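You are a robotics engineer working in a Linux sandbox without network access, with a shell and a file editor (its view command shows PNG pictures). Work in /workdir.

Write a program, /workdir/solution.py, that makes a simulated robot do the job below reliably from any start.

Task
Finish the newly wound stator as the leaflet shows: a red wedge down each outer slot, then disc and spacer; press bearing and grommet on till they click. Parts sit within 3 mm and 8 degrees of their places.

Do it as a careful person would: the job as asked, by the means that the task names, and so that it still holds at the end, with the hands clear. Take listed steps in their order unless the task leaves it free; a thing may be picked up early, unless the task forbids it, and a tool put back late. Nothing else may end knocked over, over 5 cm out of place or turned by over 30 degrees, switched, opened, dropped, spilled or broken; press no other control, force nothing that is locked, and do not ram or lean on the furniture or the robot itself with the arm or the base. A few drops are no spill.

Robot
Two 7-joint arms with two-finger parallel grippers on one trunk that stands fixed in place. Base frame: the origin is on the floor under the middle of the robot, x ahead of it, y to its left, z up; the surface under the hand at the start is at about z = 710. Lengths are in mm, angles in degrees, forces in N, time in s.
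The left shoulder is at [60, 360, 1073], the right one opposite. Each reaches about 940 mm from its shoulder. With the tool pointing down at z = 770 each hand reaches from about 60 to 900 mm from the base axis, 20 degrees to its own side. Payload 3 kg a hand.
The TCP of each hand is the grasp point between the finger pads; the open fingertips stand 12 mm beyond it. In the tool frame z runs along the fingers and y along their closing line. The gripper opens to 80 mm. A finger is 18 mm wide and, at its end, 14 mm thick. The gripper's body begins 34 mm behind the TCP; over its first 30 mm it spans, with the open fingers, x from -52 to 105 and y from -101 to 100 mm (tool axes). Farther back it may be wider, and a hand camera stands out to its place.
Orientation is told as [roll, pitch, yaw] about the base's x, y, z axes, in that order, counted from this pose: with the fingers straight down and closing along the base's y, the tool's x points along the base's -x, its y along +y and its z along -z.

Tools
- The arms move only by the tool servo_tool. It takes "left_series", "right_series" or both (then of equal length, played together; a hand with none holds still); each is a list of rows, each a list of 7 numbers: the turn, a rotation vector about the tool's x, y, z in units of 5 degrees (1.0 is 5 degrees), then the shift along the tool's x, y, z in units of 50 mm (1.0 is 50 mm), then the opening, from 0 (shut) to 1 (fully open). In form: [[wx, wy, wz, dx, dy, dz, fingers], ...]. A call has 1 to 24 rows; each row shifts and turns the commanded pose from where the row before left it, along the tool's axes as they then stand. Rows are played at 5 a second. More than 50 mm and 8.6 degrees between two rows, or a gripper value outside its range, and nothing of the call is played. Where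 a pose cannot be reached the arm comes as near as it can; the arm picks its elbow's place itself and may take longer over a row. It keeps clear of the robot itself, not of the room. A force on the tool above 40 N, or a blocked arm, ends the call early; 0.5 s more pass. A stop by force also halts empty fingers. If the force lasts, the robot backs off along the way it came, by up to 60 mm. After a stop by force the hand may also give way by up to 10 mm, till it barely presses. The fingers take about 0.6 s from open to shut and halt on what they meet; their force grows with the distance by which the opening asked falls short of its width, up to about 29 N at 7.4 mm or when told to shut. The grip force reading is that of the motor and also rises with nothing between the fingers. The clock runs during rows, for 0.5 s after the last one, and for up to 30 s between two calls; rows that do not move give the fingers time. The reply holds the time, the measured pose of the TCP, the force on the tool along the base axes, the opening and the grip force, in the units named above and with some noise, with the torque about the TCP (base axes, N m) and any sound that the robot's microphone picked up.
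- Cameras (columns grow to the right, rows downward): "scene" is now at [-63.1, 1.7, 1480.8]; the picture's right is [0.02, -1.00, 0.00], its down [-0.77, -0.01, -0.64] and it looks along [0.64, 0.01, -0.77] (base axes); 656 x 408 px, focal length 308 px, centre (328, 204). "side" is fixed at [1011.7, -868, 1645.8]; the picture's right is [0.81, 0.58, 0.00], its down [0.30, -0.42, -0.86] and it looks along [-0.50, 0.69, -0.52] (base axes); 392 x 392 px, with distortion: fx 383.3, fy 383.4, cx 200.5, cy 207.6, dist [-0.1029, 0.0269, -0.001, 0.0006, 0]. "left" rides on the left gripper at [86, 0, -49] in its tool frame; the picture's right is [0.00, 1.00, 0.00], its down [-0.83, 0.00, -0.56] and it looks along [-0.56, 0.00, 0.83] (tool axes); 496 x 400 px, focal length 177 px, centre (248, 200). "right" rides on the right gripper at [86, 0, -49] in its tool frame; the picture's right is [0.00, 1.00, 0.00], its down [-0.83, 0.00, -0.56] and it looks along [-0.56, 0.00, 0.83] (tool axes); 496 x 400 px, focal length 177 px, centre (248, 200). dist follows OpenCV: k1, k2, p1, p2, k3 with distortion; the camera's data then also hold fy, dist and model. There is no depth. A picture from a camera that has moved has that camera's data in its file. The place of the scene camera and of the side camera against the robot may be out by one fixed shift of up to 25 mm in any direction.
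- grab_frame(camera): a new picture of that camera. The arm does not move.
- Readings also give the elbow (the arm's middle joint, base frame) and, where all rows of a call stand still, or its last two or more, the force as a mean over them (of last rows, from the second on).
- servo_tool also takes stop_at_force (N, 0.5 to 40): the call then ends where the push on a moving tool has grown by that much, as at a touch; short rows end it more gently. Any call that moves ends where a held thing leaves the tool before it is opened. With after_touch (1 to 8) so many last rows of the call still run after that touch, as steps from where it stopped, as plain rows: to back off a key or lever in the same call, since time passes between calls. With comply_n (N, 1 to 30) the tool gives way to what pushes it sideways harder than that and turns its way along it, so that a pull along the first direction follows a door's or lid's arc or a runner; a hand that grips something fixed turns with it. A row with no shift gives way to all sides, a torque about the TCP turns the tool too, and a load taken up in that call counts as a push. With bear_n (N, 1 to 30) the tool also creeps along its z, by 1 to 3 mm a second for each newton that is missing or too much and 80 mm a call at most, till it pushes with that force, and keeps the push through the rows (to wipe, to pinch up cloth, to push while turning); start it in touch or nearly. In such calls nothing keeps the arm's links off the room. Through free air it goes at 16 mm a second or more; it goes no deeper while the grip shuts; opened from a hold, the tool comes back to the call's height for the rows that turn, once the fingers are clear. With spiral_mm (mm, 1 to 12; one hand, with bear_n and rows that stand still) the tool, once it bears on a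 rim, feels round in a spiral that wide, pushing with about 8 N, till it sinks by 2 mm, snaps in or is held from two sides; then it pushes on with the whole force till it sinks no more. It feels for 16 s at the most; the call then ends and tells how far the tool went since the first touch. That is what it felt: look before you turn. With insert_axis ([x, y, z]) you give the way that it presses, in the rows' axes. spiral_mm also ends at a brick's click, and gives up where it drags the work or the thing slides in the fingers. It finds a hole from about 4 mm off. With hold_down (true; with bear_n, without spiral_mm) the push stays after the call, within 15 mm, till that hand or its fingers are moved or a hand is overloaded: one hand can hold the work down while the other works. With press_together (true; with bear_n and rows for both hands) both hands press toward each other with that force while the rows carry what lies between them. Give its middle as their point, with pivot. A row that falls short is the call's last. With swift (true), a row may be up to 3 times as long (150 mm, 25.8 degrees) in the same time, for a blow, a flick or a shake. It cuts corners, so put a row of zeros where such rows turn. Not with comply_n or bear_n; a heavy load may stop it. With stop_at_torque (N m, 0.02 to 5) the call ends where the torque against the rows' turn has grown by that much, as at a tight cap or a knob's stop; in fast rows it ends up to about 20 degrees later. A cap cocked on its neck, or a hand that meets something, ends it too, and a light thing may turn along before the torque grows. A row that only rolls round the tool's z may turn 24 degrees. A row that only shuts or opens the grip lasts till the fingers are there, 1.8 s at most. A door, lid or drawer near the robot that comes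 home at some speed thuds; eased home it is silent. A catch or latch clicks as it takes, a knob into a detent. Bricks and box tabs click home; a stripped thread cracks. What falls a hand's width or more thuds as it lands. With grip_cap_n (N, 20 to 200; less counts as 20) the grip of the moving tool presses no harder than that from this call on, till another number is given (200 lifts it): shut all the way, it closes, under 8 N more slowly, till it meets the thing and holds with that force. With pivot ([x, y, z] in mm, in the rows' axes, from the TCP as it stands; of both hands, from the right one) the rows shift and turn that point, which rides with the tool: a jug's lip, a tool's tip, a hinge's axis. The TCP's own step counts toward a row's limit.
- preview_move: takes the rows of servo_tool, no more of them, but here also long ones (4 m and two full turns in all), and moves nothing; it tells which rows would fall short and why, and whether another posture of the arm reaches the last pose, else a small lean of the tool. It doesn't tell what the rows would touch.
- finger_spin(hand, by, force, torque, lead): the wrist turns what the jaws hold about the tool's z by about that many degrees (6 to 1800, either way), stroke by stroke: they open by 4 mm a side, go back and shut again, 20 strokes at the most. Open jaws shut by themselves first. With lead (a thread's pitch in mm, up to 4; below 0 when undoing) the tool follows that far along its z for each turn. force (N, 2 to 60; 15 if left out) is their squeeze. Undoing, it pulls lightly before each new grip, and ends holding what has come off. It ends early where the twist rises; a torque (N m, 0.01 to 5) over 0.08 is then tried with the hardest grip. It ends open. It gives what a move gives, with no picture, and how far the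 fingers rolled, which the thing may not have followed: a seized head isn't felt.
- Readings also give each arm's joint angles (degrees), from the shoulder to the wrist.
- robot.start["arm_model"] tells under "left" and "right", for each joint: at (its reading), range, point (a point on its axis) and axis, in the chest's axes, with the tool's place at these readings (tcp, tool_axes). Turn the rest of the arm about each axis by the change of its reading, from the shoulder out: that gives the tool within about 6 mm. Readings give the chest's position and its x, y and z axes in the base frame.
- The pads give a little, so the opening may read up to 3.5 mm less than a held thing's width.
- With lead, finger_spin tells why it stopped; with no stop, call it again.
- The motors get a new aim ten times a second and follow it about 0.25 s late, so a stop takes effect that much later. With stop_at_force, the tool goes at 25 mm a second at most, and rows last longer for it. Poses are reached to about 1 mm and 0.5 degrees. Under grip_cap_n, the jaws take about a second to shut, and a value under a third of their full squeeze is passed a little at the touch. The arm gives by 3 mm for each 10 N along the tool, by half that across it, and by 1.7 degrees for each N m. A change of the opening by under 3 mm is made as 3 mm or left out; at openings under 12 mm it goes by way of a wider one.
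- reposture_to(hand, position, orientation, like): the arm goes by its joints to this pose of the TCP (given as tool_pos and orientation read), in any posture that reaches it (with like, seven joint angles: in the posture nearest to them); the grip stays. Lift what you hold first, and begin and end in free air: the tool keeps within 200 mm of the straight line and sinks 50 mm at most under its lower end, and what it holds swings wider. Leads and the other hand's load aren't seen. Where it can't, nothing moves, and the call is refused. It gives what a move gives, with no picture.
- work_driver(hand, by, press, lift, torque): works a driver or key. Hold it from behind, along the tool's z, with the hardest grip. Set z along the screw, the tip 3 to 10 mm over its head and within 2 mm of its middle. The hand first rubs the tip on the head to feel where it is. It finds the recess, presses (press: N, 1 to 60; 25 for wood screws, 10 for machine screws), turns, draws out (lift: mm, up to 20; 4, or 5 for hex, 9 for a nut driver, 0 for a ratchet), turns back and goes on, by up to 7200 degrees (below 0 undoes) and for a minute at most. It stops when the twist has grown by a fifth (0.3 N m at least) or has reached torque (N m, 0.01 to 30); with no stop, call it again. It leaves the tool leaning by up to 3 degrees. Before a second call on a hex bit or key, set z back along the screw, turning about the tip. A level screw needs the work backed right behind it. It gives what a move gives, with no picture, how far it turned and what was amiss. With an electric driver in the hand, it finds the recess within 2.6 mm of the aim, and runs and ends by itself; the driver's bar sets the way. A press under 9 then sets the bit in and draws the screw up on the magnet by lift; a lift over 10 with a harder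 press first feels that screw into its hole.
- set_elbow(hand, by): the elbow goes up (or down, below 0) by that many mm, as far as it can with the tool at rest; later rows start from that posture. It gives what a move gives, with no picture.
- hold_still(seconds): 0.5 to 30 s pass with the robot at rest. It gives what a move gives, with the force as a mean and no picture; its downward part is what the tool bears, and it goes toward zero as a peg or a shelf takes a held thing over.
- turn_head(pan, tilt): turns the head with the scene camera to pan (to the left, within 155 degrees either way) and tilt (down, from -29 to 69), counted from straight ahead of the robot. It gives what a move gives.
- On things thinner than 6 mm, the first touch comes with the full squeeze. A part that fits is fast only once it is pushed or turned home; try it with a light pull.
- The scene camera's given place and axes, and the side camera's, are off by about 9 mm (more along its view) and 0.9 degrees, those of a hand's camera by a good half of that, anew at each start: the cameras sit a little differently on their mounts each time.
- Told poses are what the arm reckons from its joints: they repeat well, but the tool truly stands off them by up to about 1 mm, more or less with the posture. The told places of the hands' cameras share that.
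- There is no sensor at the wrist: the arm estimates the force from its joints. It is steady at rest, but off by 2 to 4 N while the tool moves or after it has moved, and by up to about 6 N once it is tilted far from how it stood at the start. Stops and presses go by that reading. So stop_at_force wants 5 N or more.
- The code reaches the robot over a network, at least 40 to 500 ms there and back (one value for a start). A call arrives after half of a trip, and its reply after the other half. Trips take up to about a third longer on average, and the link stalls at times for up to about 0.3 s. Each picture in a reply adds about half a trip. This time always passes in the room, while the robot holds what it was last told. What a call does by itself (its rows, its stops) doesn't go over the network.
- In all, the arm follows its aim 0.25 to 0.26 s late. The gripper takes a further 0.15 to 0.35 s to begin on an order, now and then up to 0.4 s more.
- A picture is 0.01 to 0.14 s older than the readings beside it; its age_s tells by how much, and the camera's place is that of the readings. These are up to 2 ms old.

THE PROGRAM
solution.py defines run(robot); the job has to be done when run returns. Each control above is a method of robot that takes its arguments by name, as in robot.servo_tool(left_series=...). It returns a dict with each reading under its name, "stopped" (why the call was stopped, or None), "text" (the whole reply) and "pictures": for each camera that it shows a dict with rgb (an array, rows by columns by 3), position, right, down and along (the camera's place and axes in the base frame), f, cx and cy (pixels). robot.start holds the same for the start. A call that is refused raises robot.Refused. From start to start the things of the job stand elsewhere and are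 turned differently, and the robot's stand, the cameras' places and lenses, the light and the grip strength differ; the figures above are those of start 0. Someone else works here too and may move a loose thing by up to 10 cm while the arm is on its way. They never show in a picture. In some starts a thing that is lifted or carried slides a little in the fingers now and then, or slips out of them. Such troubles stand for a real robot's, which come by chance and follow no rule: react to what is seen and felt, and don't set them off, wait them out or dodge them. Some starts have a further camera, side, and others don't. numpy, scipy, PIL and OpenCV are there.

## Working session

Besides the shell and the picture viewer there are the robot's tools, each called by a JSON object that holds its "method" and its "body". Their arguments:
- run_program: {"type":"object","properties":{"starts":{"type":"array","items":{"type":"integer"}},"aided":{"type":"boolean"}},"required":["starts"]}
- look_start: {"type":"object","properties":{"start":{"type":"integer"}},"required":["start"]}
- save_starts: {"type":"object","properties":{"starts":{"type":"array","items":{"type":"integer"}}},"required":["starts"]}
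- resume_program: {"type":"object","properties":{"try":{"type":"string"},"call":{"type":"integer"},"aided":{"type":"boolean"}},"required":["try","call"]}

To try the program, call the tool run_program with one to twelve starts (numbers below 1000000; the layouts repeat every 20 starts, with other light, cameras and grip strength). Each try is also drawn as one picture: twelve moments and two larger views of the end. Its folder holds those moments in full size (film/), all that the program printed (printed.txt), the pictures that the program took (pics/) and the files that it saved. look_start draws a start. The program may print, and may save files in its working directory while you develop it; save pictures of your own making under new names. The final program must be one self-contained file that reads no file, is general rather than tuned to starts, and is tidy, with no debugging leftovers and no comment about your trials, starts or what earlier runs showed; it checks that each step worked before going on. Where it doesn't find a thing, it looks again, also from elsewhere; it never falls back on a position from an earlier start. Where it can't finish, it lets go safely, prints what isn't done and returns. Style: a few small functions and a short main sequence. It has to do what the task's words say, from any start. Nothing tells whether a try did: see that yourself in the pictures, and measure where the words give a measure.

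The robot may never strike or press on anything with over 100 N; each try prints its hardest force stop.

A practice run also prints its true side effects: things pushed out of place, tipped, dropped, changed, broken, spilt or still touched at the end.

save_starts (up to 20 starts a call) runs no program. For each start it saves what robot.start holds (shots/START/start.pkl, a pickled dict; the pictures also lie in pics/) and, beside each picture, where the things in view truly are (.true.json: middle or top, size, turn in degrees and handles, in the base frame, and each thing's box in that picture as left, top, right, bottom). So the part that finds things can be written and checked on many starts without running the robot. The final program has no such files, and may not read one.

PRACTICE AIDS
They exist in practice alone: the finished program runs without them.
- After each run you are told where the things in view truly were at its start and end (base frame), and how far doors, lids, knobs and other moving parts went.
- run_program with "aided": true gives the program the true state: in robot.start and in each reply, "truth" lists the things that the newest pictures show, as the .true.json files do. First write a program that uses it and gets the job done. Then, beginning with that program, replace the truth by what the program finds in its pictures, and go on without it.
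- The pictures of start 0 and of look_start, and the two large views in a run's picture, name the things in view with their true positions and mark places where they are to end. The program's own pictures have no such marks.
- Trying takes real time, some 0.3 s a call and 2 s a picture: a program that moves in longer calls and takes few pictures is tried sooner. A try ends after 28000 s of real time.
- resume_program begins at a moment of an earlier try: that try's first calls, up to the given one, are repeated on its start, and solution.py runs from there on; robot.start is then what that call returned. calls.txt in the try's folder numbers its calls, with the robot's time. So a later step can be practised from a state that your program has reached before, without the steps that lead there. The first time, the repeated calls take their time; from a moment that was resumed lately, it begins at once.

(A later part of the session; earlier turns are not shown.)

```bash
cd /workdir; cat nt.sh; cat exp/x2.py; for s in 2 22 4; do echo "=== $s"; ./nt.sh runs/018_start$s/notes.txt 260; done
```

```text
#!/bin/bash
# compact notes
sed 's/#\([0-9]*\)\/\([0-9]*\) \[[^]]*\]/#\1\/\2/; s/true-seen/t-s/; s/\. / /g; s/\.\]/]/g' $1 | grep -v "^  done" | tr -s ' ' | cut -c1-${2:-170}

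def truth(robot,name):
    return [t for t in robot.truth if name in t['name'] and 'board' not in t['name']]
def tr(robot,hand,part):
    hand.look(); T=truth(robot,part.name); return [(np.array(t['centre'])-[*hand.stator[:2],0],t['tilt']) for t in T]
def run(robot):
    robot=Dev(robot)
    left, right = Hand(robot, "left"), Hand(robot, "right")
    rng=np.random.default_rng(int(robot.start['left_tool_pos'][0]))
    try:
        left.park(); robot.say(left.reading['left_joint angles'])
        near = find_stator(right)
        for hand,parts in ((left,(DISC,SPACER)),(right,(BEARING,GROMMET))):
            (right if hand is left else left).park()
            calibrate(hand, near)
            for part in parts:
                hand.opening=part.grip+14
                hand.travel(at_height(near+[0,hand.sign*200,0],900),tool_axes()); hand.look()
                c=np.array(truth(robot,part.name)[0]['centre'],float)+[0,0,.3]
                yaws=np.arange(-80,81,5.); cl=[min(12,clearance(hand.stator,at_height(c,735),tool_axes(y),part.grip+12))-abs(y)/50 for y in yaws]
                A=tool_axes(yaws[np.argmax(cl)])
                hand.travel(c+70*UP+A@[0,0,0]+[0,50*hand.sign,0],A); v=[hand.look()]
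                hand.move(c+50*UP,A); v.append(hand.look())
                pl=fit_part(v,part,c,UP,[1.5,1.5,.5],1)
                robot.note(part.name,pl.centre,part.name,hand,pl.score,max(cl))
                top=pl.centre[2]+part.height/2
                hand.settle(np.zeros(3),at_height(pl.centre,top+15),A,(.4,.5))
                hand.move(at_height(hand.pos,top-part.height+8),A,stride=1.5,stop_at_force=5)
                floor=hand.pos[2]-12; depth=8 if part is DISC else part.height
                robot.say(' touch',floor,hand.force)
                over={'disc':4,'spacer':4,'bearing':10,'grommet':10}[part.name]
                hand.settle(np.zeros(3),at_height(pl.centre,floor+12+depth-over),A,(.4,.5))
                hand.grip(0); over=floor+12+depth-hand.pos[2]; off=(hand.axes.T@(pl.centre-hand.pos))[0]
                robot.say(' grip',hand.width,'overlap %.1f off %.1f'%(over,off))
                bottom=np.array([off,0,12-over+part.height])
                hand.move(hand.pos+20*UP,stride=8)
                A=tool_axes()
                hand.travel(at_height(hand.stator,850)-A@bottom,A,over=870)
                v=hand.look(); measure_stator(hand,v,covered=0 if part is DISC else 30)
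                e=1.3*heading(rng.uniform(0,360)); robot.say(' err',e,DEV,hand.stator)
                gate={'disc':SHOULDER,'spacer':SHOULDER,'bearing':SHAFT_END,'grommet':SHAFT_END}[part.name]
                tgt=at_height(hand.stator,gate+2)+e
                hand.move(tgt-A@bottom,A,stride=8,stop_at_force=8)
                hand.settle(bottom,tgt,A,(.3,.3))
                robot.say(' before',hand.pos,tr(robot,hand,part))
                t0=hand.reading['time_s']
                hand.play([(np.zeros(3),np.zeros(3))]*2,bear_n=8,spiral_mm=3)
                robot.say(' spiral %.1fs'%(hand.reading['time_s']-t0),hand.pos,hand.force,hand.width,tr(robot,hand,part),[l for l in hand.reading['text'].split('\n') if 'spiral' in l or 'sank' in l or 'touch' in l])
                hand.grip(part.grip+12); hand.move(hand.pos+25*UP)
                robot.say(' released',tr(robot,hand,part))
                if part in (BEARING,GROMMET):
                    hand.move(at_height(hand.stator,870),A); hand.grip(18 if part is BEARING else 0)
                    hand.move(at_height(hand.stator,800),A,stride=3,stop_at_force=6)
                    robot.say(' touch',hand.pos,hand.force,tr(robot,hand,part))
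                    for f in (10,15,20,25,30):
                        hand.play([(np.zeros(3),np.zeros(3))]*8,bear_n=f)
                        robot.say(' bear',f,hand.pos,hand.force,tr(robot,hand,part))
                    hand.move(at_height(hand.pos,880),A,stride=10)
                    robot.say(' end',tr(robot,hand,part))
    except Exception as e:
        import traceback; robot.say(traceback.format_exc())
    finally:
        robot.save()
=== 2
[-9.9, 0.2, -12.9, 129.4, 0.5, 50.4, -23.1]
left [ 82.6 0.1 -46 -26.2 -26.9 87.3] [564.8 -0.1 767.9 0 0 -0.1]
disc #26/10 t-s [-0.5 0.3 0.7] tilt 0 0.26449141270799303 12.0
 touch 728.1 [-0.5 0.1 0 ]
 grip 25.9 overlap 4.3 off 0.4
 err [-0.2 1.3 0 ] settle 2 settle 1 face 163 [564.7 -0.3 767.9 0 0 -0 ]
 before [565.1 0.9 807.7] [(array([ -0.7, 1.3, 795 ]), 0)]
 spiral 5.6s [565.9 0.7 803.5] [ 1 -1.1 -1 ] 25.7 [(array([ -0.7, 1.3, 790 ]), 1)] ['the left tool went since the first touch: [-0.2, 0.5, 0.1]', 'stopped in row 2 (left hand): it sank and bears again, or is held from two sides; the commanded pose is now the m
 released [(array([ -0.7, 1.3, 773 ]), 0)]
spacer #51/17 t-s [-0.2 -0.1 0.2] tilt 0 0.3693334071982723 11.3
 touch 717.7 [-0.4 -1.3 -2.2]
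 grip 27.6 overlap 4.1 off 0.3
 err [-1 0.8 0 ] settle 4 settle 3 settle 2 face 83 [564.2 0.2 767.6 0 0 -0.4]
 before [563.4 0.7 808.2] [(array([ -1.2, 0.8, 796 ]), 0)]
 spiral 7.1s [565.7 0.4 803.3] [ 0.9 0 -2.2] 27.6 [(array([ 1.8, 0.8, 791 ]), 2)] ['the left tool went since the first touch: [1.5, 0.2, 0.0]', 'stopped in row 2 (left hand): it sank and bears again, or is held from two sides; the commanded pose is now the mea
 released [(array([ 0.8, -0.2, 783 ]), 0)]
right [ 84.7 16.4 -51.9 -24.8 -30.3 96 ] [566.5 1.8 768 0 0 3.8]
bearing #93/31 t-s [-10.1 -0.2 0.3] tilt 0 0.24781269597297684 11.757586820668141
 touch 719.0 [0.3 0.8 1.2]
 grip 33.6 overlap 9.8 off -0.2
 err [0.8 1 0 ] settle 3 settle 2 settle 2 face 78 [566.2 0.5 768.1 0 0 5.3]
 before [566.7 1.8 853.8] [(array([ -9.2, 0.5, 845 ]), 0)]
#106 ['heard: thud', 'stopped in row 2 (right hand): the held thing left the tool; the commanded pose is now the measured one']
Traceback (most recent call last):
 File "solution.py", line 806, in run
 hand.play([(np.zeros(3),np.zeros(3))]*2,bear_n=8,spiral_mm=3)
 ~~~~~~~~~^^^^^^^^^^^^^^^^^^^^^^^^^^^^^^^^^^^^^^^^^^^^^^^^^^^^
 File "solution.py", line 518, in play
 raise Slipped
<run_path>.Slipped

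=== 22
[-10.1, 0.2, -12.6, 129.5, 0.2, 50.3, -22.8]
left [ 95.8 -0.9 -53.4 -26.9 -26.2 87.3] [565.1 0.3 767.9 0 0 0.1]
disc #26/10 t-s [-0.3 -0.4 0.4] tilt 0 0.28878890455118233 12.0
 touch 728.3 [-0.6 0.4 1.3]
 grip 25.8 overlap 4.0 off 0.2
 err [-1.2 -0.5 0 ] settle 1 settle 1 face 170 [564.9 0.5 767.9 0 0 0 ]
 before [563.9 0.4 807.8] [(array([ -1.9, -0.5, 795 ]), 1)]
 spiral 1.4s [564.4 0.3 803.5] [ 0.1 -1 2.2] 25.5 [(array([ -0.9, -0.5, 791 ]), 7)] []
 released [(array([ 0.1, -0.5, 773 ]), 0)]
spacer #49/17 t-s [ 0.5 -0.2 -0.8] tilt 0 0.4300662701144019 11.3
 touch 718.3 [ 0.8 -1 0.3]
 grip 27.5 overlap 3.9 off -0.2
 err [1.3 0.3 0 ] settle 3 settle 1 settle 1 face 85 [564.9 0.6 768 0 0 0.1]
 before [566 0.9 808.1] [(array([ 1.1, 0.4, 795 ]), 0)]
 spiral 7.8s [565.5 0.1 803.5] [ 0.7 -1 0.7] 27.5 [(array([ 0.1, -0.6, 791 ]), 13)] ['the left tool went since the first touch: [-1.3, -0.8, -2.1]', 'stopped in row 2 (left hand): it sank and bears again, or is held from two sides; the commanded pose is now th
 released [(array([ -0.9, -0.6, 783 ]), 0)]
right [ 82.2 5.8 -50.6 -25.2 -27.5 87.2] [564.9 -0.1 768 0 0 0.4]
bearing #85/31 t-s [-3.5 -1 4.6] tilt 0 0.30316569656295883 11.7
 touch 718.4 [-0.4 0.6 0.4]
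 grip 33.8 overlap 9.9 off -0.0
 err [-1.3 -0 0 ] settle 0 settle 1 settle 1 face 88 [566 -0 766 0 0 -0.8]
 before [564.8 -0.3 852.9] [(array([ -4., -1., 845]), 1)]
 spiral 5.8s [567.1 -0.2 845.5] [0.3 0.1 0.5] 33.8 [(array([ -2., 0., 839]), 11)] ['the right tool went since the first touch: [2.4, -0.1, -5.6]', 'stopped in row 2 (right hand): it sank and bears again, or is held from two sides; the commanded pose is now the
 released [(array([ -2., 0., 839]), 11)]
 touch [566.7 0.5 813.3] [-0.8 -0.4 0.2] [(array([ -1., 0., 795]), 0)]
 bear 10 [566.9 0.5 813.2] [-3.8 -2.9 8.3] [(array([ -1., 0., 795]), 0)]
 bear 15 [567 0.4 813.1] [-3.4 -4 14.1] [(array([ -1., 0., 795]), 0)]
 bear 20 [567 0.4 813 ] [-5.7 -5.8 20.2] [(array([ -1., 0., 795]), 0)]
#118 ['heard: snap']
 bear 25 [566.5 0.2 812.1] [-10 -7.5 25.1] [(array([ -1., 0., 794]), 0)]
 bear 30 [566.6 0.3 812.1] [-11.7 -8.9 29.4] [(array([ -1., 0., 794]), 0)]
 end [(array([ -1., 0., 794]), 0)]
grommet #129/45 t-s [-3.5 -0.4 3.5] tilt 0 0.36273837734987124 12.0
 touch 718.4 [ 1.5 0.6 -0.4]
 grip 13.8 overlap 10.1 off 0.0
 err [-0.5 -1.2 0 ] settle 8 settle 2 settle 2 face 90 [566 0.1 766.1 0 0 -0.7]
 before [565.4 -1.6 857.6] [(array([ -4 , -2.1, 848 ]), 0)]
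 spiral 8.4s [567.2 1.2 851.9] [-0.5 -2.4 0.4] 21.8 [(array([ -2 , 0.9, 842 ]), 3)] ['the right tool went since the first touch: [1.9, 2.4, -3.5]', 'stopped in row 2 (right hand): it sank and bears again, or is held from two sides; the commanded pose is now th
 released [(array([ -1 , -0.1, 840 ]), 8)]
 touch [566.5 -0.1 855.8] [ 0.5 -0.4 1.7] [(array([ -1 , 0.9, 836 ]), 0)]
 bear 10 [566.6 -0.1 855.7] [-2.2 -2.7 9.7] [(array([ -1 , 0.9, 836 ]), 0)]
 bear 15 [566.6 -0.1 855.6] [-2.5 -4 15.1] [(array([ -1 , 0.9, 836 ]), 0)]
#156 ['heard: snap']
 bear 20 [566.6 0.1 854.7] [-5.3 -4.9 20.1] [(array([ -1 , -0.1, 835 ]), 0)]
 bear 25 [566.9 0.4 854.7] [-6.7 -4.7 25.7] [(array([ -1 , -0.1, 835 ]), 0)]
 bear 30 [567 0.6 854.7] [-6.3 -5.3 29.6] [(array([ -1 , -0.1, 835 ]), 0)]
 end [(array([ -1 , -0.1, 835 ]), 0)]
=== 4
[-11.5, 0.3, -11.0, 129.3, 0.1, 50.3, -22.7]
left [ 82 4.8 -40.6 -27 -26.4 87.1] [514.7 -0.6 768.3 0 0 0.1]
disc #26/10 t-s [-0.9 0.7 0.3] tilt 0 0.34171261428542715 12.0
 touch 728.6 [-0.2 -1.1 1.1]
 grip 25.7 overlap 3.2 off 0.2
 err [-1.3 0.1 0 ] settle 1 settle 2 face 169 [514.5 -0.9 768.4 0 0 0.3]
 before [513.4 -0.9 809.3] [(array([ -1.5, 0.9, 795 ]), 0)]
 spiral 7.4s [513.9 -1.6 804.4] [ 1 -1.1 1.3] 25.6 [(array([ -0.5, -0.1, 790 ]), 15)] ['the left tool went since the first touch: [0.2, -0.3, 0.0]', 'stopped in row 2 (left hand): it sank and bears again, or is held from two sides; the commanded pose is now th
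 released [(array([ -0.5, -0.1, 789 ]), 19)]
spacer #52/17 t-s [-0.9 1.9 2.3] tilt 0 0.25927784387395286 -6.9
 touch 718.6 [-0.3 -1.6 2.2]
 grip 27.2 overlap 3.7 off -0.1
 err [ 1.1 -0.7 0 ] settle 5 settle 1 settle 4 face 85 [514.5 -1.4 768.2 0 0 -0.1]
 before [515.5 -2.3 807.9] [(array([ 0.5, 0.4, 794 ]), 7)]
 spiral 6.5s [514.4 -0.6 804 ] [-1.4 -0.4 3.2] 27.4 [(array([ -0.5, 1.4, 790 ]), 9)] ['the left tool went since the first touch: [-1.3, 1.2, 0.0]', 'stopped in row 2 (left hand): it sank and bears again, or is held from two sides; the commanded pose is now the
 released [(array([ -0.5, 1.4, 783 ]), 0)]
right [ 80.3 0.5 -42.9 -27 -26.6 87.4] [514.1 0.4 768.1 0 0 0 ]
bearing #93/31 t-s [-0.2 0.1 0.2] tilt 0 0.2300304997341097 12.0
 touch 718.1 [-0.1 1.8 1.8]
 grip 34.0 overlap 10.0 off 0.0
 err [1 0.8 0 ] settle 2 settle 1 settle 3 face 80 [514.4 0.1 768.1 0 0 0.2]
 before [515.6 0.8 853.5] [(array([ 0.6, 0.9, 844 ]), 0)]
 spiral 6.4s [515.3 -0.6 803.7] [-0.3 -0.1 2.2] 33.8 [(array([ 0.6, -0.1, 796 ]), 2)] ['the right tool went since the first touch: [-0.5, -0.9, -47.9]', 'stopped in row 2 (right hand): it sank and bears again, or is held from two sides; the commanded pose is n
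 released [(array([ 0.6, -0.1, 795 ]), 0)]
 touch [515.2 0.7 812.7] [0.9 1.4 2.4] [(array([ 0.6, -0.1, 795 ]), 0)]
 bear 10 [515.2 0.7 812.5] [-1.8 -0.9 10.8] [(array([ 0.6, -0.1, 795 ]), 0)]
 bear 15 [515.3 0.8 812.4] [-3.2 -2.2 14.9] [(array([ 0.6, -0.1, 795 ]), 0)]
#118 ['heard: snap']
 bear 20 [515.2 0.7 811.7] [-4.4 -3.5 19.6] [(array([ 0.6, -0.1, 794 ]), 0)]
 bear 25 [515.2 0.7 811.7] [-6.2 -4.9 24.6] [(array([ 0.6, -0.1, 794 ]), 0)]
 bear 30 [515.3 0.8 811.7] [-7.2 -6 28.5] [(array([ 0.6, -0.1, 794 ]), 0)]
 end [(array([ 0.6, -0.1, 794 ]), 0)]
grommet #131/45 t-s [-1 0.4 -0.3] tilt 0 0.2497132307865757 -2.4997032535786503
 touch 717.9 [ 1.4 -0.1 1.2]
 grip 14.0 overlap 9.6 off 0.0
 err [ 1.3 -0.3 0 ] settle 0 settle 2 settle 4 face 85 [514.9 -0.1 768.1 0 0 0.1]
 before [516.5 -0.2 857.5] [(array([ 1.1, 0.1, 848 ]), 0)]
 spiral 4.0s [515.6 -0.2 845.6] [0 0.2 1.4] 21.8 [(array([ 0.1, 0.1, 836 ]), 2)] ['the right tool went since the first touch: [-0.6, 0.1, -8.5]', 'stopped in row 2 (right hand): it sank and bears again, or is held from two sides; the commanded pose is now the 
 released [(array([ 0.1, 0.1, 836 ]), 0)]
 touch [515.5 0.9 855.3] [ 0.4 -0.6 2.4] [(array([ 0.1, 0.1, 836 ]), 0)]
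 bear 10 [515.8 1.1 855.1] [-1.9 -0.5 10.6] [(array([ 0.1, 0.1, 836 ]), 0)]
 bear 15 [515.8 1 855 ] [-3.4 -1.6 14.7] [(array([ 0.1, 0.1, 836 ]), 0)]
 bear 20 [515.7 1 855 ] [-2.4 -2.3 18.1] [(array([ 0.1, 0.1, 836 ]), 0)]
#164 ['heard: snap']
 bear 25 [515.6 1 854.2] [-6.6 -3.9 22.9] [(array([ 0.1, 0.1, 835 ]), 0)]
 bear 30 [515.6 1.4 854.2] [-7.5 -5.1 29.2] [(array([ 0.1, 0.1, 835 ]), 0)]
 end [(array([ 0.1, 0.1, 835 ]), 0)]
```

```bash
cd /workdir; wc -l src/*.py dev_tail.py dv.py; cat src/a_head.py src/b_view.py src/m_hand.py
```

```text
   53 src/a_head.py
   69 src/b_view.py
   97 src/c_stator.py
   95 src/d_parts.py
   21 src/e_find.py
  107 src/f_wedge.py
   30 src/g_room.py
  101 src/m_hand.py
   52 src/n_setup.py
   87 src/o_wedges.py
   22 src/z_main.py
   25 dev_tail.py
   25 dv.py
  784 total
"""Finish a wound stator: twelve wedges, disc, spacer, bearing and grommet.

Lengths are in mm and angles in degrees, in the robot's base frame.
"""
from collections import namedtuple

import cv2
import numpy as np
from scipy.ndimage import gaussian_filter1d, map_coordinates
from scipy.optimize import least_squares
from scipy.spatial import ConvexHull
from scipy.spatial.transform import Rotation
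from scipy.special import expit

DEV = [] #DEV
UP = np.array([0.0, 0.0, 1.0])
TABLE, BOARD, RACK, BLOCK = 710.0, 718.0, 730.0, 750.0   # heights of the tops
FACE, SHOULDER, SHAFT_END = 768.0, 788.0, 838.0          # heights on the stator


# ---------------------------------------------------------------- geometry

def heading(angle):
    """Level unit vector(s) at the given angle(s) from the x axis."""
    a = np.radians(angle)
    return np.stack([np.cos(a), np.sin(a), 0 * a], -1)


def turn(vector):
    """Rotation matrix of a rotation vector in degrees."""
    return Rotation.from_rotvec(np.radians(vector)).as_matrix()


def turn_vector(matrix):
    return np.degrees(Rotation.from_matrix(matrix).as_rotvec())


def tool_axes(yaw=0.0, pitch=0.0, roll=0.0):
    """Tool axes (as columns) for an orientation as the robot tells it."""
    return Rotation.from_euler("xyz", [roll, pitch, yaw], degrees=True).as_matrix() @ np.diag([-1.0, 1.0, -1.0])


def at_height(point, z):
    return np.array([point[0], point[1], z], float)


def level_distance(a, b):
    return np.linalg.norm((np.asarray(a) - b)[..., :2], axis=-1)


def unit(v):
    return v / np.maximum(np.linalg.norm(v, axis=-1, keepdims=True), 1e-9)


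# ---------------------------------------------------------------- pictures

class View:
    """A hand camera's picture. tool: the hand's position and axes; mount: the camera's shift and turn on the hand."""

    def __init__(self, picture, tool, mount):
        self.picture, self.tool, self.rgb = picture, tool, picture["rgb"]
        self.origin, self.axes = tool[0] + tool[1] @ mount[:3], tool[1] @ turn(mount[3:])
        self.f, self.centre = picture["f"], np.array([picture["cx"], picture["cy"]])

    def mounted(self, mount):
        return View(self.picture, self.tool, mount)

    def project(self, points):
        local = (points - self.origin) @ self.axes
        return self.centre + self.f * local[..., :2] / np.maximum(local[..., 2:], 1.0)

    def shows(self, points, margin=4):
        pixel = self.project(points)
        return ((pixel > margin) & (pixel < np.array(self.rgb.shape[1::-1]) - margin)).all(-1)

    def shows_clear(self, points):
        """In the picture, and short of the rows that the fingers reach."""
        pos, axes = self.tool
        return self.shows(points) & (self.project(points)[..., 1] < self.project(pos + axes @ [9, 0, 13])[1] - 2)

    def on_level(self, pixel, z):
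        """The point at height z that a pixel looks at."""
        ray = self.axes @ np.r_[(pixel - self.centre) / self.f, 1.0]
        return self.origin + ray * (z - self.origin[2]) / ray[2]

    def sample(self, image, points):
        return sample(image, self.project(points))


def sample(image, pixels):
    """Bilinear values of an image at pixel positions."""
    if image.ndim == 3:
        return np.stack([sample(image[..., c], pixels) for c in range(image.shape[2])], -1)
    return map_coordinates(image, [pixels[..., 1] - 0.5, pixels[..., 0] - 0.5], output=np.float32, order=1, mode="nearest")


def level_grid(centre, half_x, half_y, step):
    """Points of a level rectangle round a centre, as an array of rows (x) and columns (y)."""
    x, y = np.mgrid[-int(half_x / step):int(half_x / step) + 1, -int(half_y / step):int(half_y / step) + 1]
    return centre + step * np.stack([x, y, 0 * x], -1)


def profiles(view, image, points, tangents, outwards, reach):
    """Image profiles across model edges: offsets (px), profiles, the edges' pixels and their normals."""
    pixel = view.project(points)
    along = unit(view.project(points + 0.1 * tangents) - pixel)
    normal = along[:, ::-1] * [1, -1]
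    normal *= np.sign(np.sum(normal * (view.project(points + 0.1 * outwards) - pixel), 1) + 1e-9)[:, None]
    offsets = np.arange(-reach - 2, reach + 2.01, 0.25)
    line = pixel[:, None] + offsets[:, None] * normal[:, None]
    values = np.mean([sample(image, line + s * along[:, None]) for s in (-0.7, 0.0, 0.7)], 0)
    return offsets, values, pixel, normal


def peaks(offsets, response):
    """Sub-pixel place and height of each row's maximum; the height is 0 where it lies at an end."""
    offsets, response = offsets[7:-7], response[:, 7:-7]
    i, row = np.argmax(response[:, 1:-1], 1) + 1, np.arange(len(response))
    before, top, after = response[row, i - 1], response[row, i], response[row, i + 1]
    shift = np.clip(0.5 * (before - after) / np.minimum(before - 2 * top + after, -1e-6), -1, 1)
    return offsets[i] + 0.25 * shift, np.where((top >= before) & (top >= after), top, 0)


# ---------------------------------------------------------------- moving

class Unfinished(Exception):
    """A step that could not be done."""


class Slipped(Exception):
    """The thing in the fingers has left them."""


class Hand:
    """One arm with its gripper and camera."""

    def __init__(self, robot, side):
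        self.robot, self.side, self.reading = robot, side, robot.start
        self.sign = 1 if side == "left" else -1
        self.opening = float(np.clip(self.width, 0, 80))
        told = robot.start["pictures"][side]
        self.mount = np.r_[self.axes.T @ (told["position"] - self.pos),
                           turn_vector(self.axes.T @ np.stack([told["right"], told["down"], told["along"]], 1))]
        self.stator = None   # pose of the stator's face as this hand last measured it

    @property
    def pos(self):
        return np.array(self.reading[self.side + "_tool_pos"])

    @property
    def axes(self):
        return tool_axes(*self.reading[self.side + "_orientation"][::-1])

    @property
    def force(self):
        return np.array(self.reading[self.side + "_force"])

    @property
    def width(self):
        return self.reading[self.side + "_grip_width"]

    def play(self, steps, **options):
        """Play steps of (turn, shift) in the tool's axes. True if they ran to their end."""
        rows = [[*map(float, np.r_[np.asarray(w) / 5, np.asarray(d) / 50]), self.opening / 80] for w, d in steps]
        for first in range(0, len(rows), 24):
            self.reading = self.robot.servo_tool(**{self.side + "_series": rows[first:first + 24]}, **options)
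            if "held thing left" in self.reading["text"]:
                raise Slipped
            if self.reading["stopped"]:
                return False
        return True

    def steps(self, poses, stride):
        """Steps that lead in straight lines through poses of (position, axes)."""
        steps, pos, axes = [], self.pos, self.axes
        for to_pos, to_axes in poses:
            spin = turn_vector(axes.T @ to_axes)
            count = int(np.ceil(max(np.linalg.norm(to_pos - pos) / stride, np.linalg.norm(spin) / 8, 1)))
            steps += [(spin / count, (axes @ turn(spin * i / count)).T @ (to_pos - pos) / count) for i in range(count)]
            pos, axes = to_pos, to_axes
        return steps

    def move(self, pos, axes=None, stride=40, **options):
        return self.play(self.steps([(pos, self.axes if axes is None else axes)], stride), **options)

    def travel(self, pos, axes, over=870.0):
        """Up to a safe height, across and down."""
        over = max(over, pos[2])
        poses = [(at_height(self.pos, over), self.axes)] if self.pos[2] < over - 3 else []
        poses += [(at_height(pos, over), axes)] + ([(pos, axes)] if pos[2] < over - 1 else [])
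        if not self.play(self.steps(poses, 40)) or np.linalg.norm(self.pos - pos) > 8:
            raise Unfinished(f"the {self.side} hand could not get to {np.round(pos)}")

    def settle(self, point, target, axes, tolerance):
        """Bring a point (tool frame) onto a level target, within a tolerance along and across the tool's heading.

        The arm lands up to 0.5 mm off its aim; a short wiggle draws that error anew."""
        across = unit(axes[:, 1] * [1, 1, 0])
        frame = np.stack([np.cross(across, UP), across])
        for attempt in range(12):
            error = target - self.pos - self.axes @ point
            if (np.abs(frame @ error) < np.array(tolerance) * (1 + attempt / 12)).all() and abs(error[2]) < 1:
                break
            goal = target - axes @ point
            self.play(self.steps([(goal + 2.5 * heading(137.0 * attempt), axes), (goal, axes)], 40))
        DEV.append(('settle',attempt)) #DEV

    def grip(self, opening):
        """Set the opening in mm and wait for the fingers."""
        self.opening = opening
        self.play([(np.zeros(3), np.zeros(3))] * 4)

    def look(self):
        picture = self.robot.grab_frame(camera=self.side)["pictures"][self.side]
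        self.robot.log(self) #DEV
        return View(picture, (self.pos, self.axes), self.mount)

    def park(self):
        """Out of the other hand's way, and back into the arm's plain posture."""
        self.move(at_height(self.pos, max(self.pos[2], 950)))
        self.reading = self.robot.reposture_to(hand=self.side, position=[540, 560 * self.sign, 1000], orientation=[0, 0, 0],
                                               like=[-22 * self.sign, 5, 0, 128, 0, 47, -22 * self.sign])
```

```bash
cd /workdir; cat src/c_stator.py src/d_parts.py src/e_find.py src/g_room.py src/n_setup.py
```

```text
# ---------------------------------------------------------------- seeing the stator

def face_pattern():
    """Marks on the stator's face: points, directions from dark to bright, and which are thin slits."""
    marks = []
    for k in range(6):
        marks += [(20.5 * heading(60 * k - 18.0) + 4.1 * heading(a), heading(a), False) for a in np.arange(0.0, 360, 30)]
        marks += [(27.0 * heading(60 * k + 12.0) + 1.3 * heading(a), heading(a), False) for a in np.arange(0.0, 360, 60)]
    for a in np.arange(0.0, 360, 15):
        marks += [(66 * heading(a + b), -heading(a + b), False) for b in (3.75, 7.5, 11.25)]
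        marks += [(r * heading(a), heading(a + 90), True) for r in ((64.9,) if a % 30 else (52.0, 62.5, 64.5))]
    return tuple(np.array(column) for column in zip(*marks))


MARKS, MARK_NORMALS, SLITS = face_pattern()


def face_points(pose):
    """The marks for a stator pose: centre of the face, then its turn as a rotation vector."""
    return pose[:3] + MARKS @ turn(pose[3:6]).T


def find_marks(view, pose, reach, covered):
    """Where the marks show in a picture: (which were found, their pixels, their normals)."""
    points, normals = face_points(pose), MARK_NORMALS @ turn(pose[3:6]).T
    offsets, values, pixel, normal = profiles(view, view.rgb.min(2), points, np.cross(normals, UP), normals, reach)
    edge = 4 * gaussian_filter1d(values, 2.4, axis=1, order=1)
    slit = 16 * gaussian_filter1d(values, 3.0, axis=1, order=2)
    offset, strength = peaks(offsets, np.where(SLITS[:, None], slit, edge))
    found = (strength > 0.1 * values.max(1) + 1) & view.shows(points) & (level_distance(points, pose[:3]) > covered)
    rise = (view.origin - points) / (view.origin - points)[:, 2:]
    for height in np.arange(0, 72, 3):
        radius = level_distance(points + height * rise, pose[:3])
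        found &= radius > (11.5 if height < 20 else 9)                             # behind the shaft
        if 0 < height <= 6:
            found &= (np.abs(radius - 57.2) > 3.2) & (np.abs(radius - 42.5) > 6.5)  # behind the windings
    return found, pixel + offset[:, None] * normal, normal


def mark_errors(view, pose, marks, bloom):
    """Pixel errors of found marks; bright steel looks wider by `bloom` pixels."""
    found, pixel, normal = marks
    return (np.sum((view.project(face_points(pose)) - pixel) * normal, 1) - bloom * ~SLITS)[found]


def fit_face(view, pose, slack, reaches=(3, 2, 1.5), covered=0.0):
    """Refine a stator pose, each number within about its slack. Gives pose, marks and the count that fit."""
    x = np.zeros(7)
    for reach in reaches:
        marks = find_marks(view, pose + x[:6], reach, covered)
        x = least_squares(lambda x: np.r_[mark_errors(view, pose + x[:6], marks, x[6]), 0.25 * x / np.r_[slack, 0.3]],
                          x, loss="soft_l1", f_scale=reach / 12).x
    return pose + x[:6], marks, int(np.sum(np.abs(mark_errors(view, pose + x[:6], marks, x[6])) < 0.4))


def spot_face(view, near, half, step):
    """Rough stator pose from its bright rings within `half` of a point, and how well it matches."""
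    grid = level_grid(at_height(near, FACE), half + 70, half + 70, step)
    seen = view.sample(view.rgb.min(2), grid) * view.shows(grid)
    pattern = level_grid(np.zeros(3), 70, 70, step)
    best = (-1.0, None)
    for scale in np.arange(0.9, 1.11, 0.02):
        r = np.linalg.norm(pattern, axis=-1) / scale
        steel = np.where(r < 10, 0.4, (r < 35) | (np.abs(r - 51.5) < 2.5) | (np.abs(r - 63) < 3)).astype(np.float32)
        match = cv2.matchTemplate(seen, cv2.GaussianBlur(steel, (0, 0), 1), cv2.TM_CCOEFF_NORMED)
        _, score, _, (col, row) = cv2.minMaxLoc(match)
        if score > best[0]:
            best = score, view.origin + (grid[row + len(r) // 2, col + len(r) // 2] - view.origin) / scale
    score, centre = best
    yaws = np.arange(-30.0, 30, 1)
    holes = centre + 20.5 * heading(yaws[:, None] + np.arange(-18.0, 340, 60))
    darkness = gaussian_filter1d(view.sample(view.rgb.min(2), holes).sum(1), 4, mode="wrap")
    return np.r_[centre, 0, 0, yaws[np.argmin(darkness)]], score


def solve_mount(views, mount, near):
    """How the camera really sits, and the stator's pose, from pictures of its face at several turns of the hand."""
    sights = []
    for view in views:
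        pose, marks, count = fit_face(view, spot_face(view, near, 30, 0.8)[0], [9, 9, 9, 1, 1, 4], (4, 3, 2, 1.5, 1.5))
        if count > 80:
            sights.append((view, marks, pose))
    if len(sights) < len(views) - 1:
        return None

    def errors(x):
        """x: the mount, the face's middle and turn, the bloom, and how far each told pose is out."""
        slips = x[11:].reshape(-1, 3)
        return np.concatenate([mark_errors(view.mounted(x[:6]), np.r_[x[6:9] + slip, 0, 0, x[9]], marks, x[10])
                               for (view, marks, _), slip in zip(sights, slips)] + [x[8:9] - FACE, 2 * x[11:]])

    rough = np.median([pose for _, _, pose in sights], 0)
    start = np.r_[mount, rough[:2], FACE, rough[5], np.zeros(1 + 3 * len(sights))]
    fit = least_squares(errors, start, loss="soft_l1", f_scale=0.3, ftol=1e-5)
    return (fit.x[:6], np.r_[fit.x[6:9], 0, 0, fit.x[9]]) if np.median(np.abs(fit.fun)) < 0.6 else None


# ---------------------------------------------------------------- seeing the round parts

def greenness(rgb):
    r, g, b = np.moveaxis(rgb, -1, 0)
    return (g - np.maximum(r, b)) / (g + 15)


def yellowness(rgb):
    r, g, b = np.moveaxis(rgb, -1, 0)
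    return (1.5 * g - 0.5 * r - b) / (r + 15)


def redness(rgb):
    """About 0.6 on a wedge, 0.3 on the bearing's seal, and 0 or less on wood and copper."""
    r, g, b = np.moveaxis(rgb, -1, 0)
    return (r - g - 2 * np.abs(g - b)) / (r + 15)


def orangeness(rgb):
    r, g, b = np.moveaxis(rgb, -1, 0)
    return (r - g - 0.7 * np.abs(g - b)) / (r + 15)


def blackness(rgb):
    return -0.5 * np.log(rgb.max(-1) + 8)


# circles: (radius, height over the middle, sides of the part from which it shows whole)
# band: radius and height of a circle that runs through the part's own colour
Part = namedtuple("Part", "name radius height grip circles colour band")
DISC = Part("disc", 28.0, 10.0, 27.0, [(13.5, 5, 1), (10.7, 5, 1), (28, -4, 0), (10.7, -5, -1)], greenness, (21, -3))
SPACER = Part("spacer", 14.5, 10.0, 29.0, [(14.4, 5, 1), (10.7, 5, 1), (14.4, -5, -1), (10.7, -5, -1)], yellowness, (12.6, 5))
BEARING = Part("bearing", 17.5, 11.0, 35.0, [(r, s * 5.4, s) for r in (17.2, 14.8, 10.9, 7.9) for s in (1, -1)], orangeness, (12.8, 5))
GROMMET = Part("grommet", 11.5, 15.0, 23.0, [(10, 7.5, 1), (4, 7.5, 1), (11.5, -7.5, -1), (7.9, -7.5, -1)], blackness, (5, 0))

Place = namedtuple("Place", "centre axis score")


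def cross_axes(axis):
    """Two unit vectors square to an axis and to each other."""
    first = unit(np.cross(axis, [0.31, 0.95, 0.0]) + 1e-6)
    return first, np.cross(axis, first)


def edge_tensor(view):
    """Products of the colour gradients at each pixel, on a logarithmic brightness scale."""
    if not hasattr(view, "tensor"):
        smooth = np.log(cv2.GaussianBlur(view.rgb.astype(np.float32), (0, 0), 0.7) + 12)
        du, dv = (cv2.Scharr(smooth, -1, *order) / 32 for order in ((1, 0), (0, 1)))
        view.tensor = np.stack([(du * du).mean(2), (du * dv).mean(2), (dv * dv).mean(2)], -1)
    return view.tensor


def edge_score(view, part, centres, axes):
    """How well a picture's edges follow the part's outline, for many poses at once."""
    centres, axes = centres[:, None], axes[:, None]
    first, second = cross_axes(axes)
    angle = np.linspace(0, 2 * np.pi, 32, endpoint=False)[:, None]
    out, tangent = np.cos(angle) * first + np.sin(angle) * second, np.cos(angle) * second - np.sin(angle) * first
    points, tangents, weights = [], [], []
    for radius, height, side in part.circles:
        circle = centres + radius * out + height * axes
        sight = view.origin - circle
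        whole = side * np.sum(sight * axes, -1) >= 0
        near_half = (np.sum(sight * out, -1) > 0) & (radius > 0.85 * part.radius)
        points.append(circle), tangents.append(tangent), weights.append(whole | near_half)
    flank = unit(np.cross(axes, view.origin - centres))
    steps = np.linspace(-0.4, 0.4, 4)[:, None] * part.height
    for side in (-1, 1):
        points.append(centres + side * flank * part.grip / 2 + steps * axes), tangents.append(axes + 0 * steps)
        weights.append(0 * points[-1][..., 0] + np.linalg.norm(np.cross(axes, unit(view.origin - centres)), axis=-1))
    points, tangents, weights = (np.concatenate(c, 1) for c in (points, tangents, weights))
    pixel = view.project(points)
    u, v = np.moveaxis(unit(view.project(points + 0.1 * tangents) - pixel), -1, 0)
    uu, uv, vv = np.moveaxis(sample(edge_tensor(view), pixel), -1, 0)
    across, along = uu * v * v - 2 * uv * u * v + vv * u * u, uu * u * u + 2 * uv * u * v + vv * v * v
    merit = (np.abs(across) + 1e-5) ** 0.25 - (np.abs(along) + 1e-5) ** 0.25
    return np.sum(merit * weights * view.shows(points), 1) / weights.sum(1)


def fit_part(views, part, centre, axis, spread, lean, count=240, rounds=14):
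    """The best pose near a guess, by a shrinking random search; spread is in mm per axis, lean in degrees."""
    random = np.random.default_rng(0)
    tilts = np.array(cross_axes(axis))
    mean, cover = np.zeros(5), np.diag(np.r_[np.ones(3) * spread, np.radians([lean, lean])] ** 2)
    for _ in range(rounds):
        x = np.vstack([mean, random.multivariate_normal(mean, cover, count)])
        centres, axes = centre + x[:, :3], unit(axis + x[:, 3:] @ tilts)
        score = np.mean([edge_score(view, part, centres, axes) for view in views], 0)
        best = x[np.argsort(-score)[:count // 10]]
        cover = 0.2 * cover + 0.8 * (best - mean).T @ (best - mean) / len(best)
        mean = best.mean(0)
    return Place(centre + mean[:3], unit(axis + mean[3:] @ tilts), score.max())


def band_colour(view, part, place):
    """The part's colour measure on the circle where it should show its own colour."""
    first, second = cross_axes(place.axis)
    angle = np.linspace(0, 2 * np.pi, 24, endpoint=False)[:, None]
    radius, height = part.band
    points = place.centre + height * place.axis + radius * (np.cos(angle) * first + np.sin(angle) * second)
    return view.sample(view.rgb, points)


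def colour_spots(view, part, centre, half, allowed, count):
    """The places round a centre where a picture shows most of a part's colour against the surroundings."""
    grid = level_grid(at_height(centre, BOARD + part.height / 2 + part.band[1]), half, half, 1.5)
    colour = part.colour(view.sample(view.rgb, grid))
    r = np.linalg.norm(level_grid(np.zeros(3), part.radius + 10, part.radius + 10, 1.5), axis=-1)
    band, around = np.abs(r - part.band[0]) < (5 if part is GROMMET else 2), np.abs(r - part.radius - 6) < 3
    contrast = cv2.filter2D(colour, -1, band / band.sum() - around / around.sum())
    contrast *= view.shows(grid) & allowed(grid)
    tops = np.argwhere((contrast >= cv2.dilate(contrast, np.ones((13, 13)))) & (contrast > 0.01))
    tops = sorted(map(tuple, tops), key=lambda i: -contrast[i])[:count]
    return [(grid[i] - part.band[1] * UP, contrast[i]) for i in tops]

# ---------------------------------------------------------------- keeping clear of things

def box_points(*spans):
    return np.stack(np.meshgrid(*(np.linspace(a, b, 2 + int(abs(b - a) / 9)) for a, b in spans)), -1).reshape(-1, 3)


GRIPPER = np.concatenate([box_points((-20, 20), (-101, 101), (-90, -34)),     # body
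                          box_points((-32, 32), (-65, 65), (-130, -65)),      # wrist
                          box_points((-52, -31), (-16, 16), (-85, -43)),      # plug
                          box_points((20, 105), (-25, 25), (-70, -34))])      # camera


def finger_points(opening):
    return np.concatenate([box_points((-9, 9), (s * opening / 2, s * (opening / 2 + 14)), (-34, 12)) for s in (-1, 1)])


def room_distance(stator, points):
    """Rough distance of points from the block, the stator with its wedges, its shaft and the leaflet."""
    x, y = np.moveaxis((points - stator[:3])[..., :2], -1, 0)
    r, z = np.hypot(x, y), points[..., 2]
    return np.min([np.max([np.abs(x) - 70, np.abs(y) - 70, z - BLOCK], 0),
                   np.maximum(r - 66, z - FACE - 16),
                   np.maximum(r - 8, z - SHAFT_END),
                   np.max([0.866 * (91 - x) + 0.5 * (z - TABLE), np.abs(y - 52) - 210, z - 976], 0)], 0)


def clearance(stator, pos, axes, opening):
    return room_distance(stator, pos + np.vstack([GRIPPER, finger_points(opening)]) @ axes.T).min()


# ---------------------------------------------------------------- getting to know the bench

def find_stator(hand):
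    """Rough middle of the stator's face, looked for from several places."""
    for x, y in ((560, 0), (560, 130), (560, -130), (450, 0), (660, 0), (450, 200), (450, -200)):
        hand.travel(np.array([x, y, 1030.0]), tool_axes(), over=1000)
        view = hand.look()
        pose, score = spot_face(view, hand.pos, 170, 1.5)
        if score > 0.42:
            return at_height(view.on_level(view.project(pose[:3]), FACE), FACE)
    raise Unfinished("the stator was not found")


def calibrate(hand, near):
    """Find how the hand's camera really sits, and with it the stator's pose."""
    for extra in (0, 20, 40):
        views = []
        for yaw, pitch, ahead, aside, z in ((0, 0, 15, 55, 880), (0, 0, 15, -55, 880), (-70, 0, 15, 0, 865), (-70, 30, 50, 0, 875),
                                            (0, -20, 10, 0, 890), (70, 30, 50, 0, 875), (70, 0, 15, 0, 865)):
            hand.travel(at_height(near + ahead * heading(yaw) + [0, aside, 0], z + extra), tool_axes(yaw, pitch), over=865)
            views.append(hand.look())
        solved = solve_mount(views, hand.mount, near)
        if solved:
            hand.mount, hand.stator = solved
            hand.robot.say(hand.side,hand.mount,hand.stator) #DEV
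            return
    raise Unfinished(f"the {hand.side} camera could not be calibrated")


def measure_stator(hand, view, covered=0.0):
    """Update the hand's idea of the stator's pose from a close picture; the stator can turn on its block."""
    for guess in (lambda: hand.stator, lambda: respot(view, hand.stator)):
        pose, _, count = fit_face(view, guess(), [3, 3, 0.4, 0.05, 0.05, 3], covered=covered)
        DEV.append(('face',count)) #DEV
        if count > (35 if covered else 60):
            hand.stator = np.r_[pose[:3], 0, 0, pose[5]]
            return True
    return False


def respot(view, old):
    """A fresh rough pose, with the turn kept nearest to the old one."""
    pose = spot_face(view, old[:3], 30, 0.8)[0]
    return np.r_[view.on_level(view.project(pose[:3]), old[2]), 0, 0, old[5] + (pose[5] - old[5] + 30) % 60 - 30]


def on_bench(stator, points):
    """Which points are bench or board, rather than under the block or the leaflet."""
    x, y = np.moveaxis((points - stator[:3])[..., :2], -1, 0)
    return (np.maximum(np.abs(x), np.abs(y)) > 76) & ~((x > 86) & (y > -160) & (y < 265))
```

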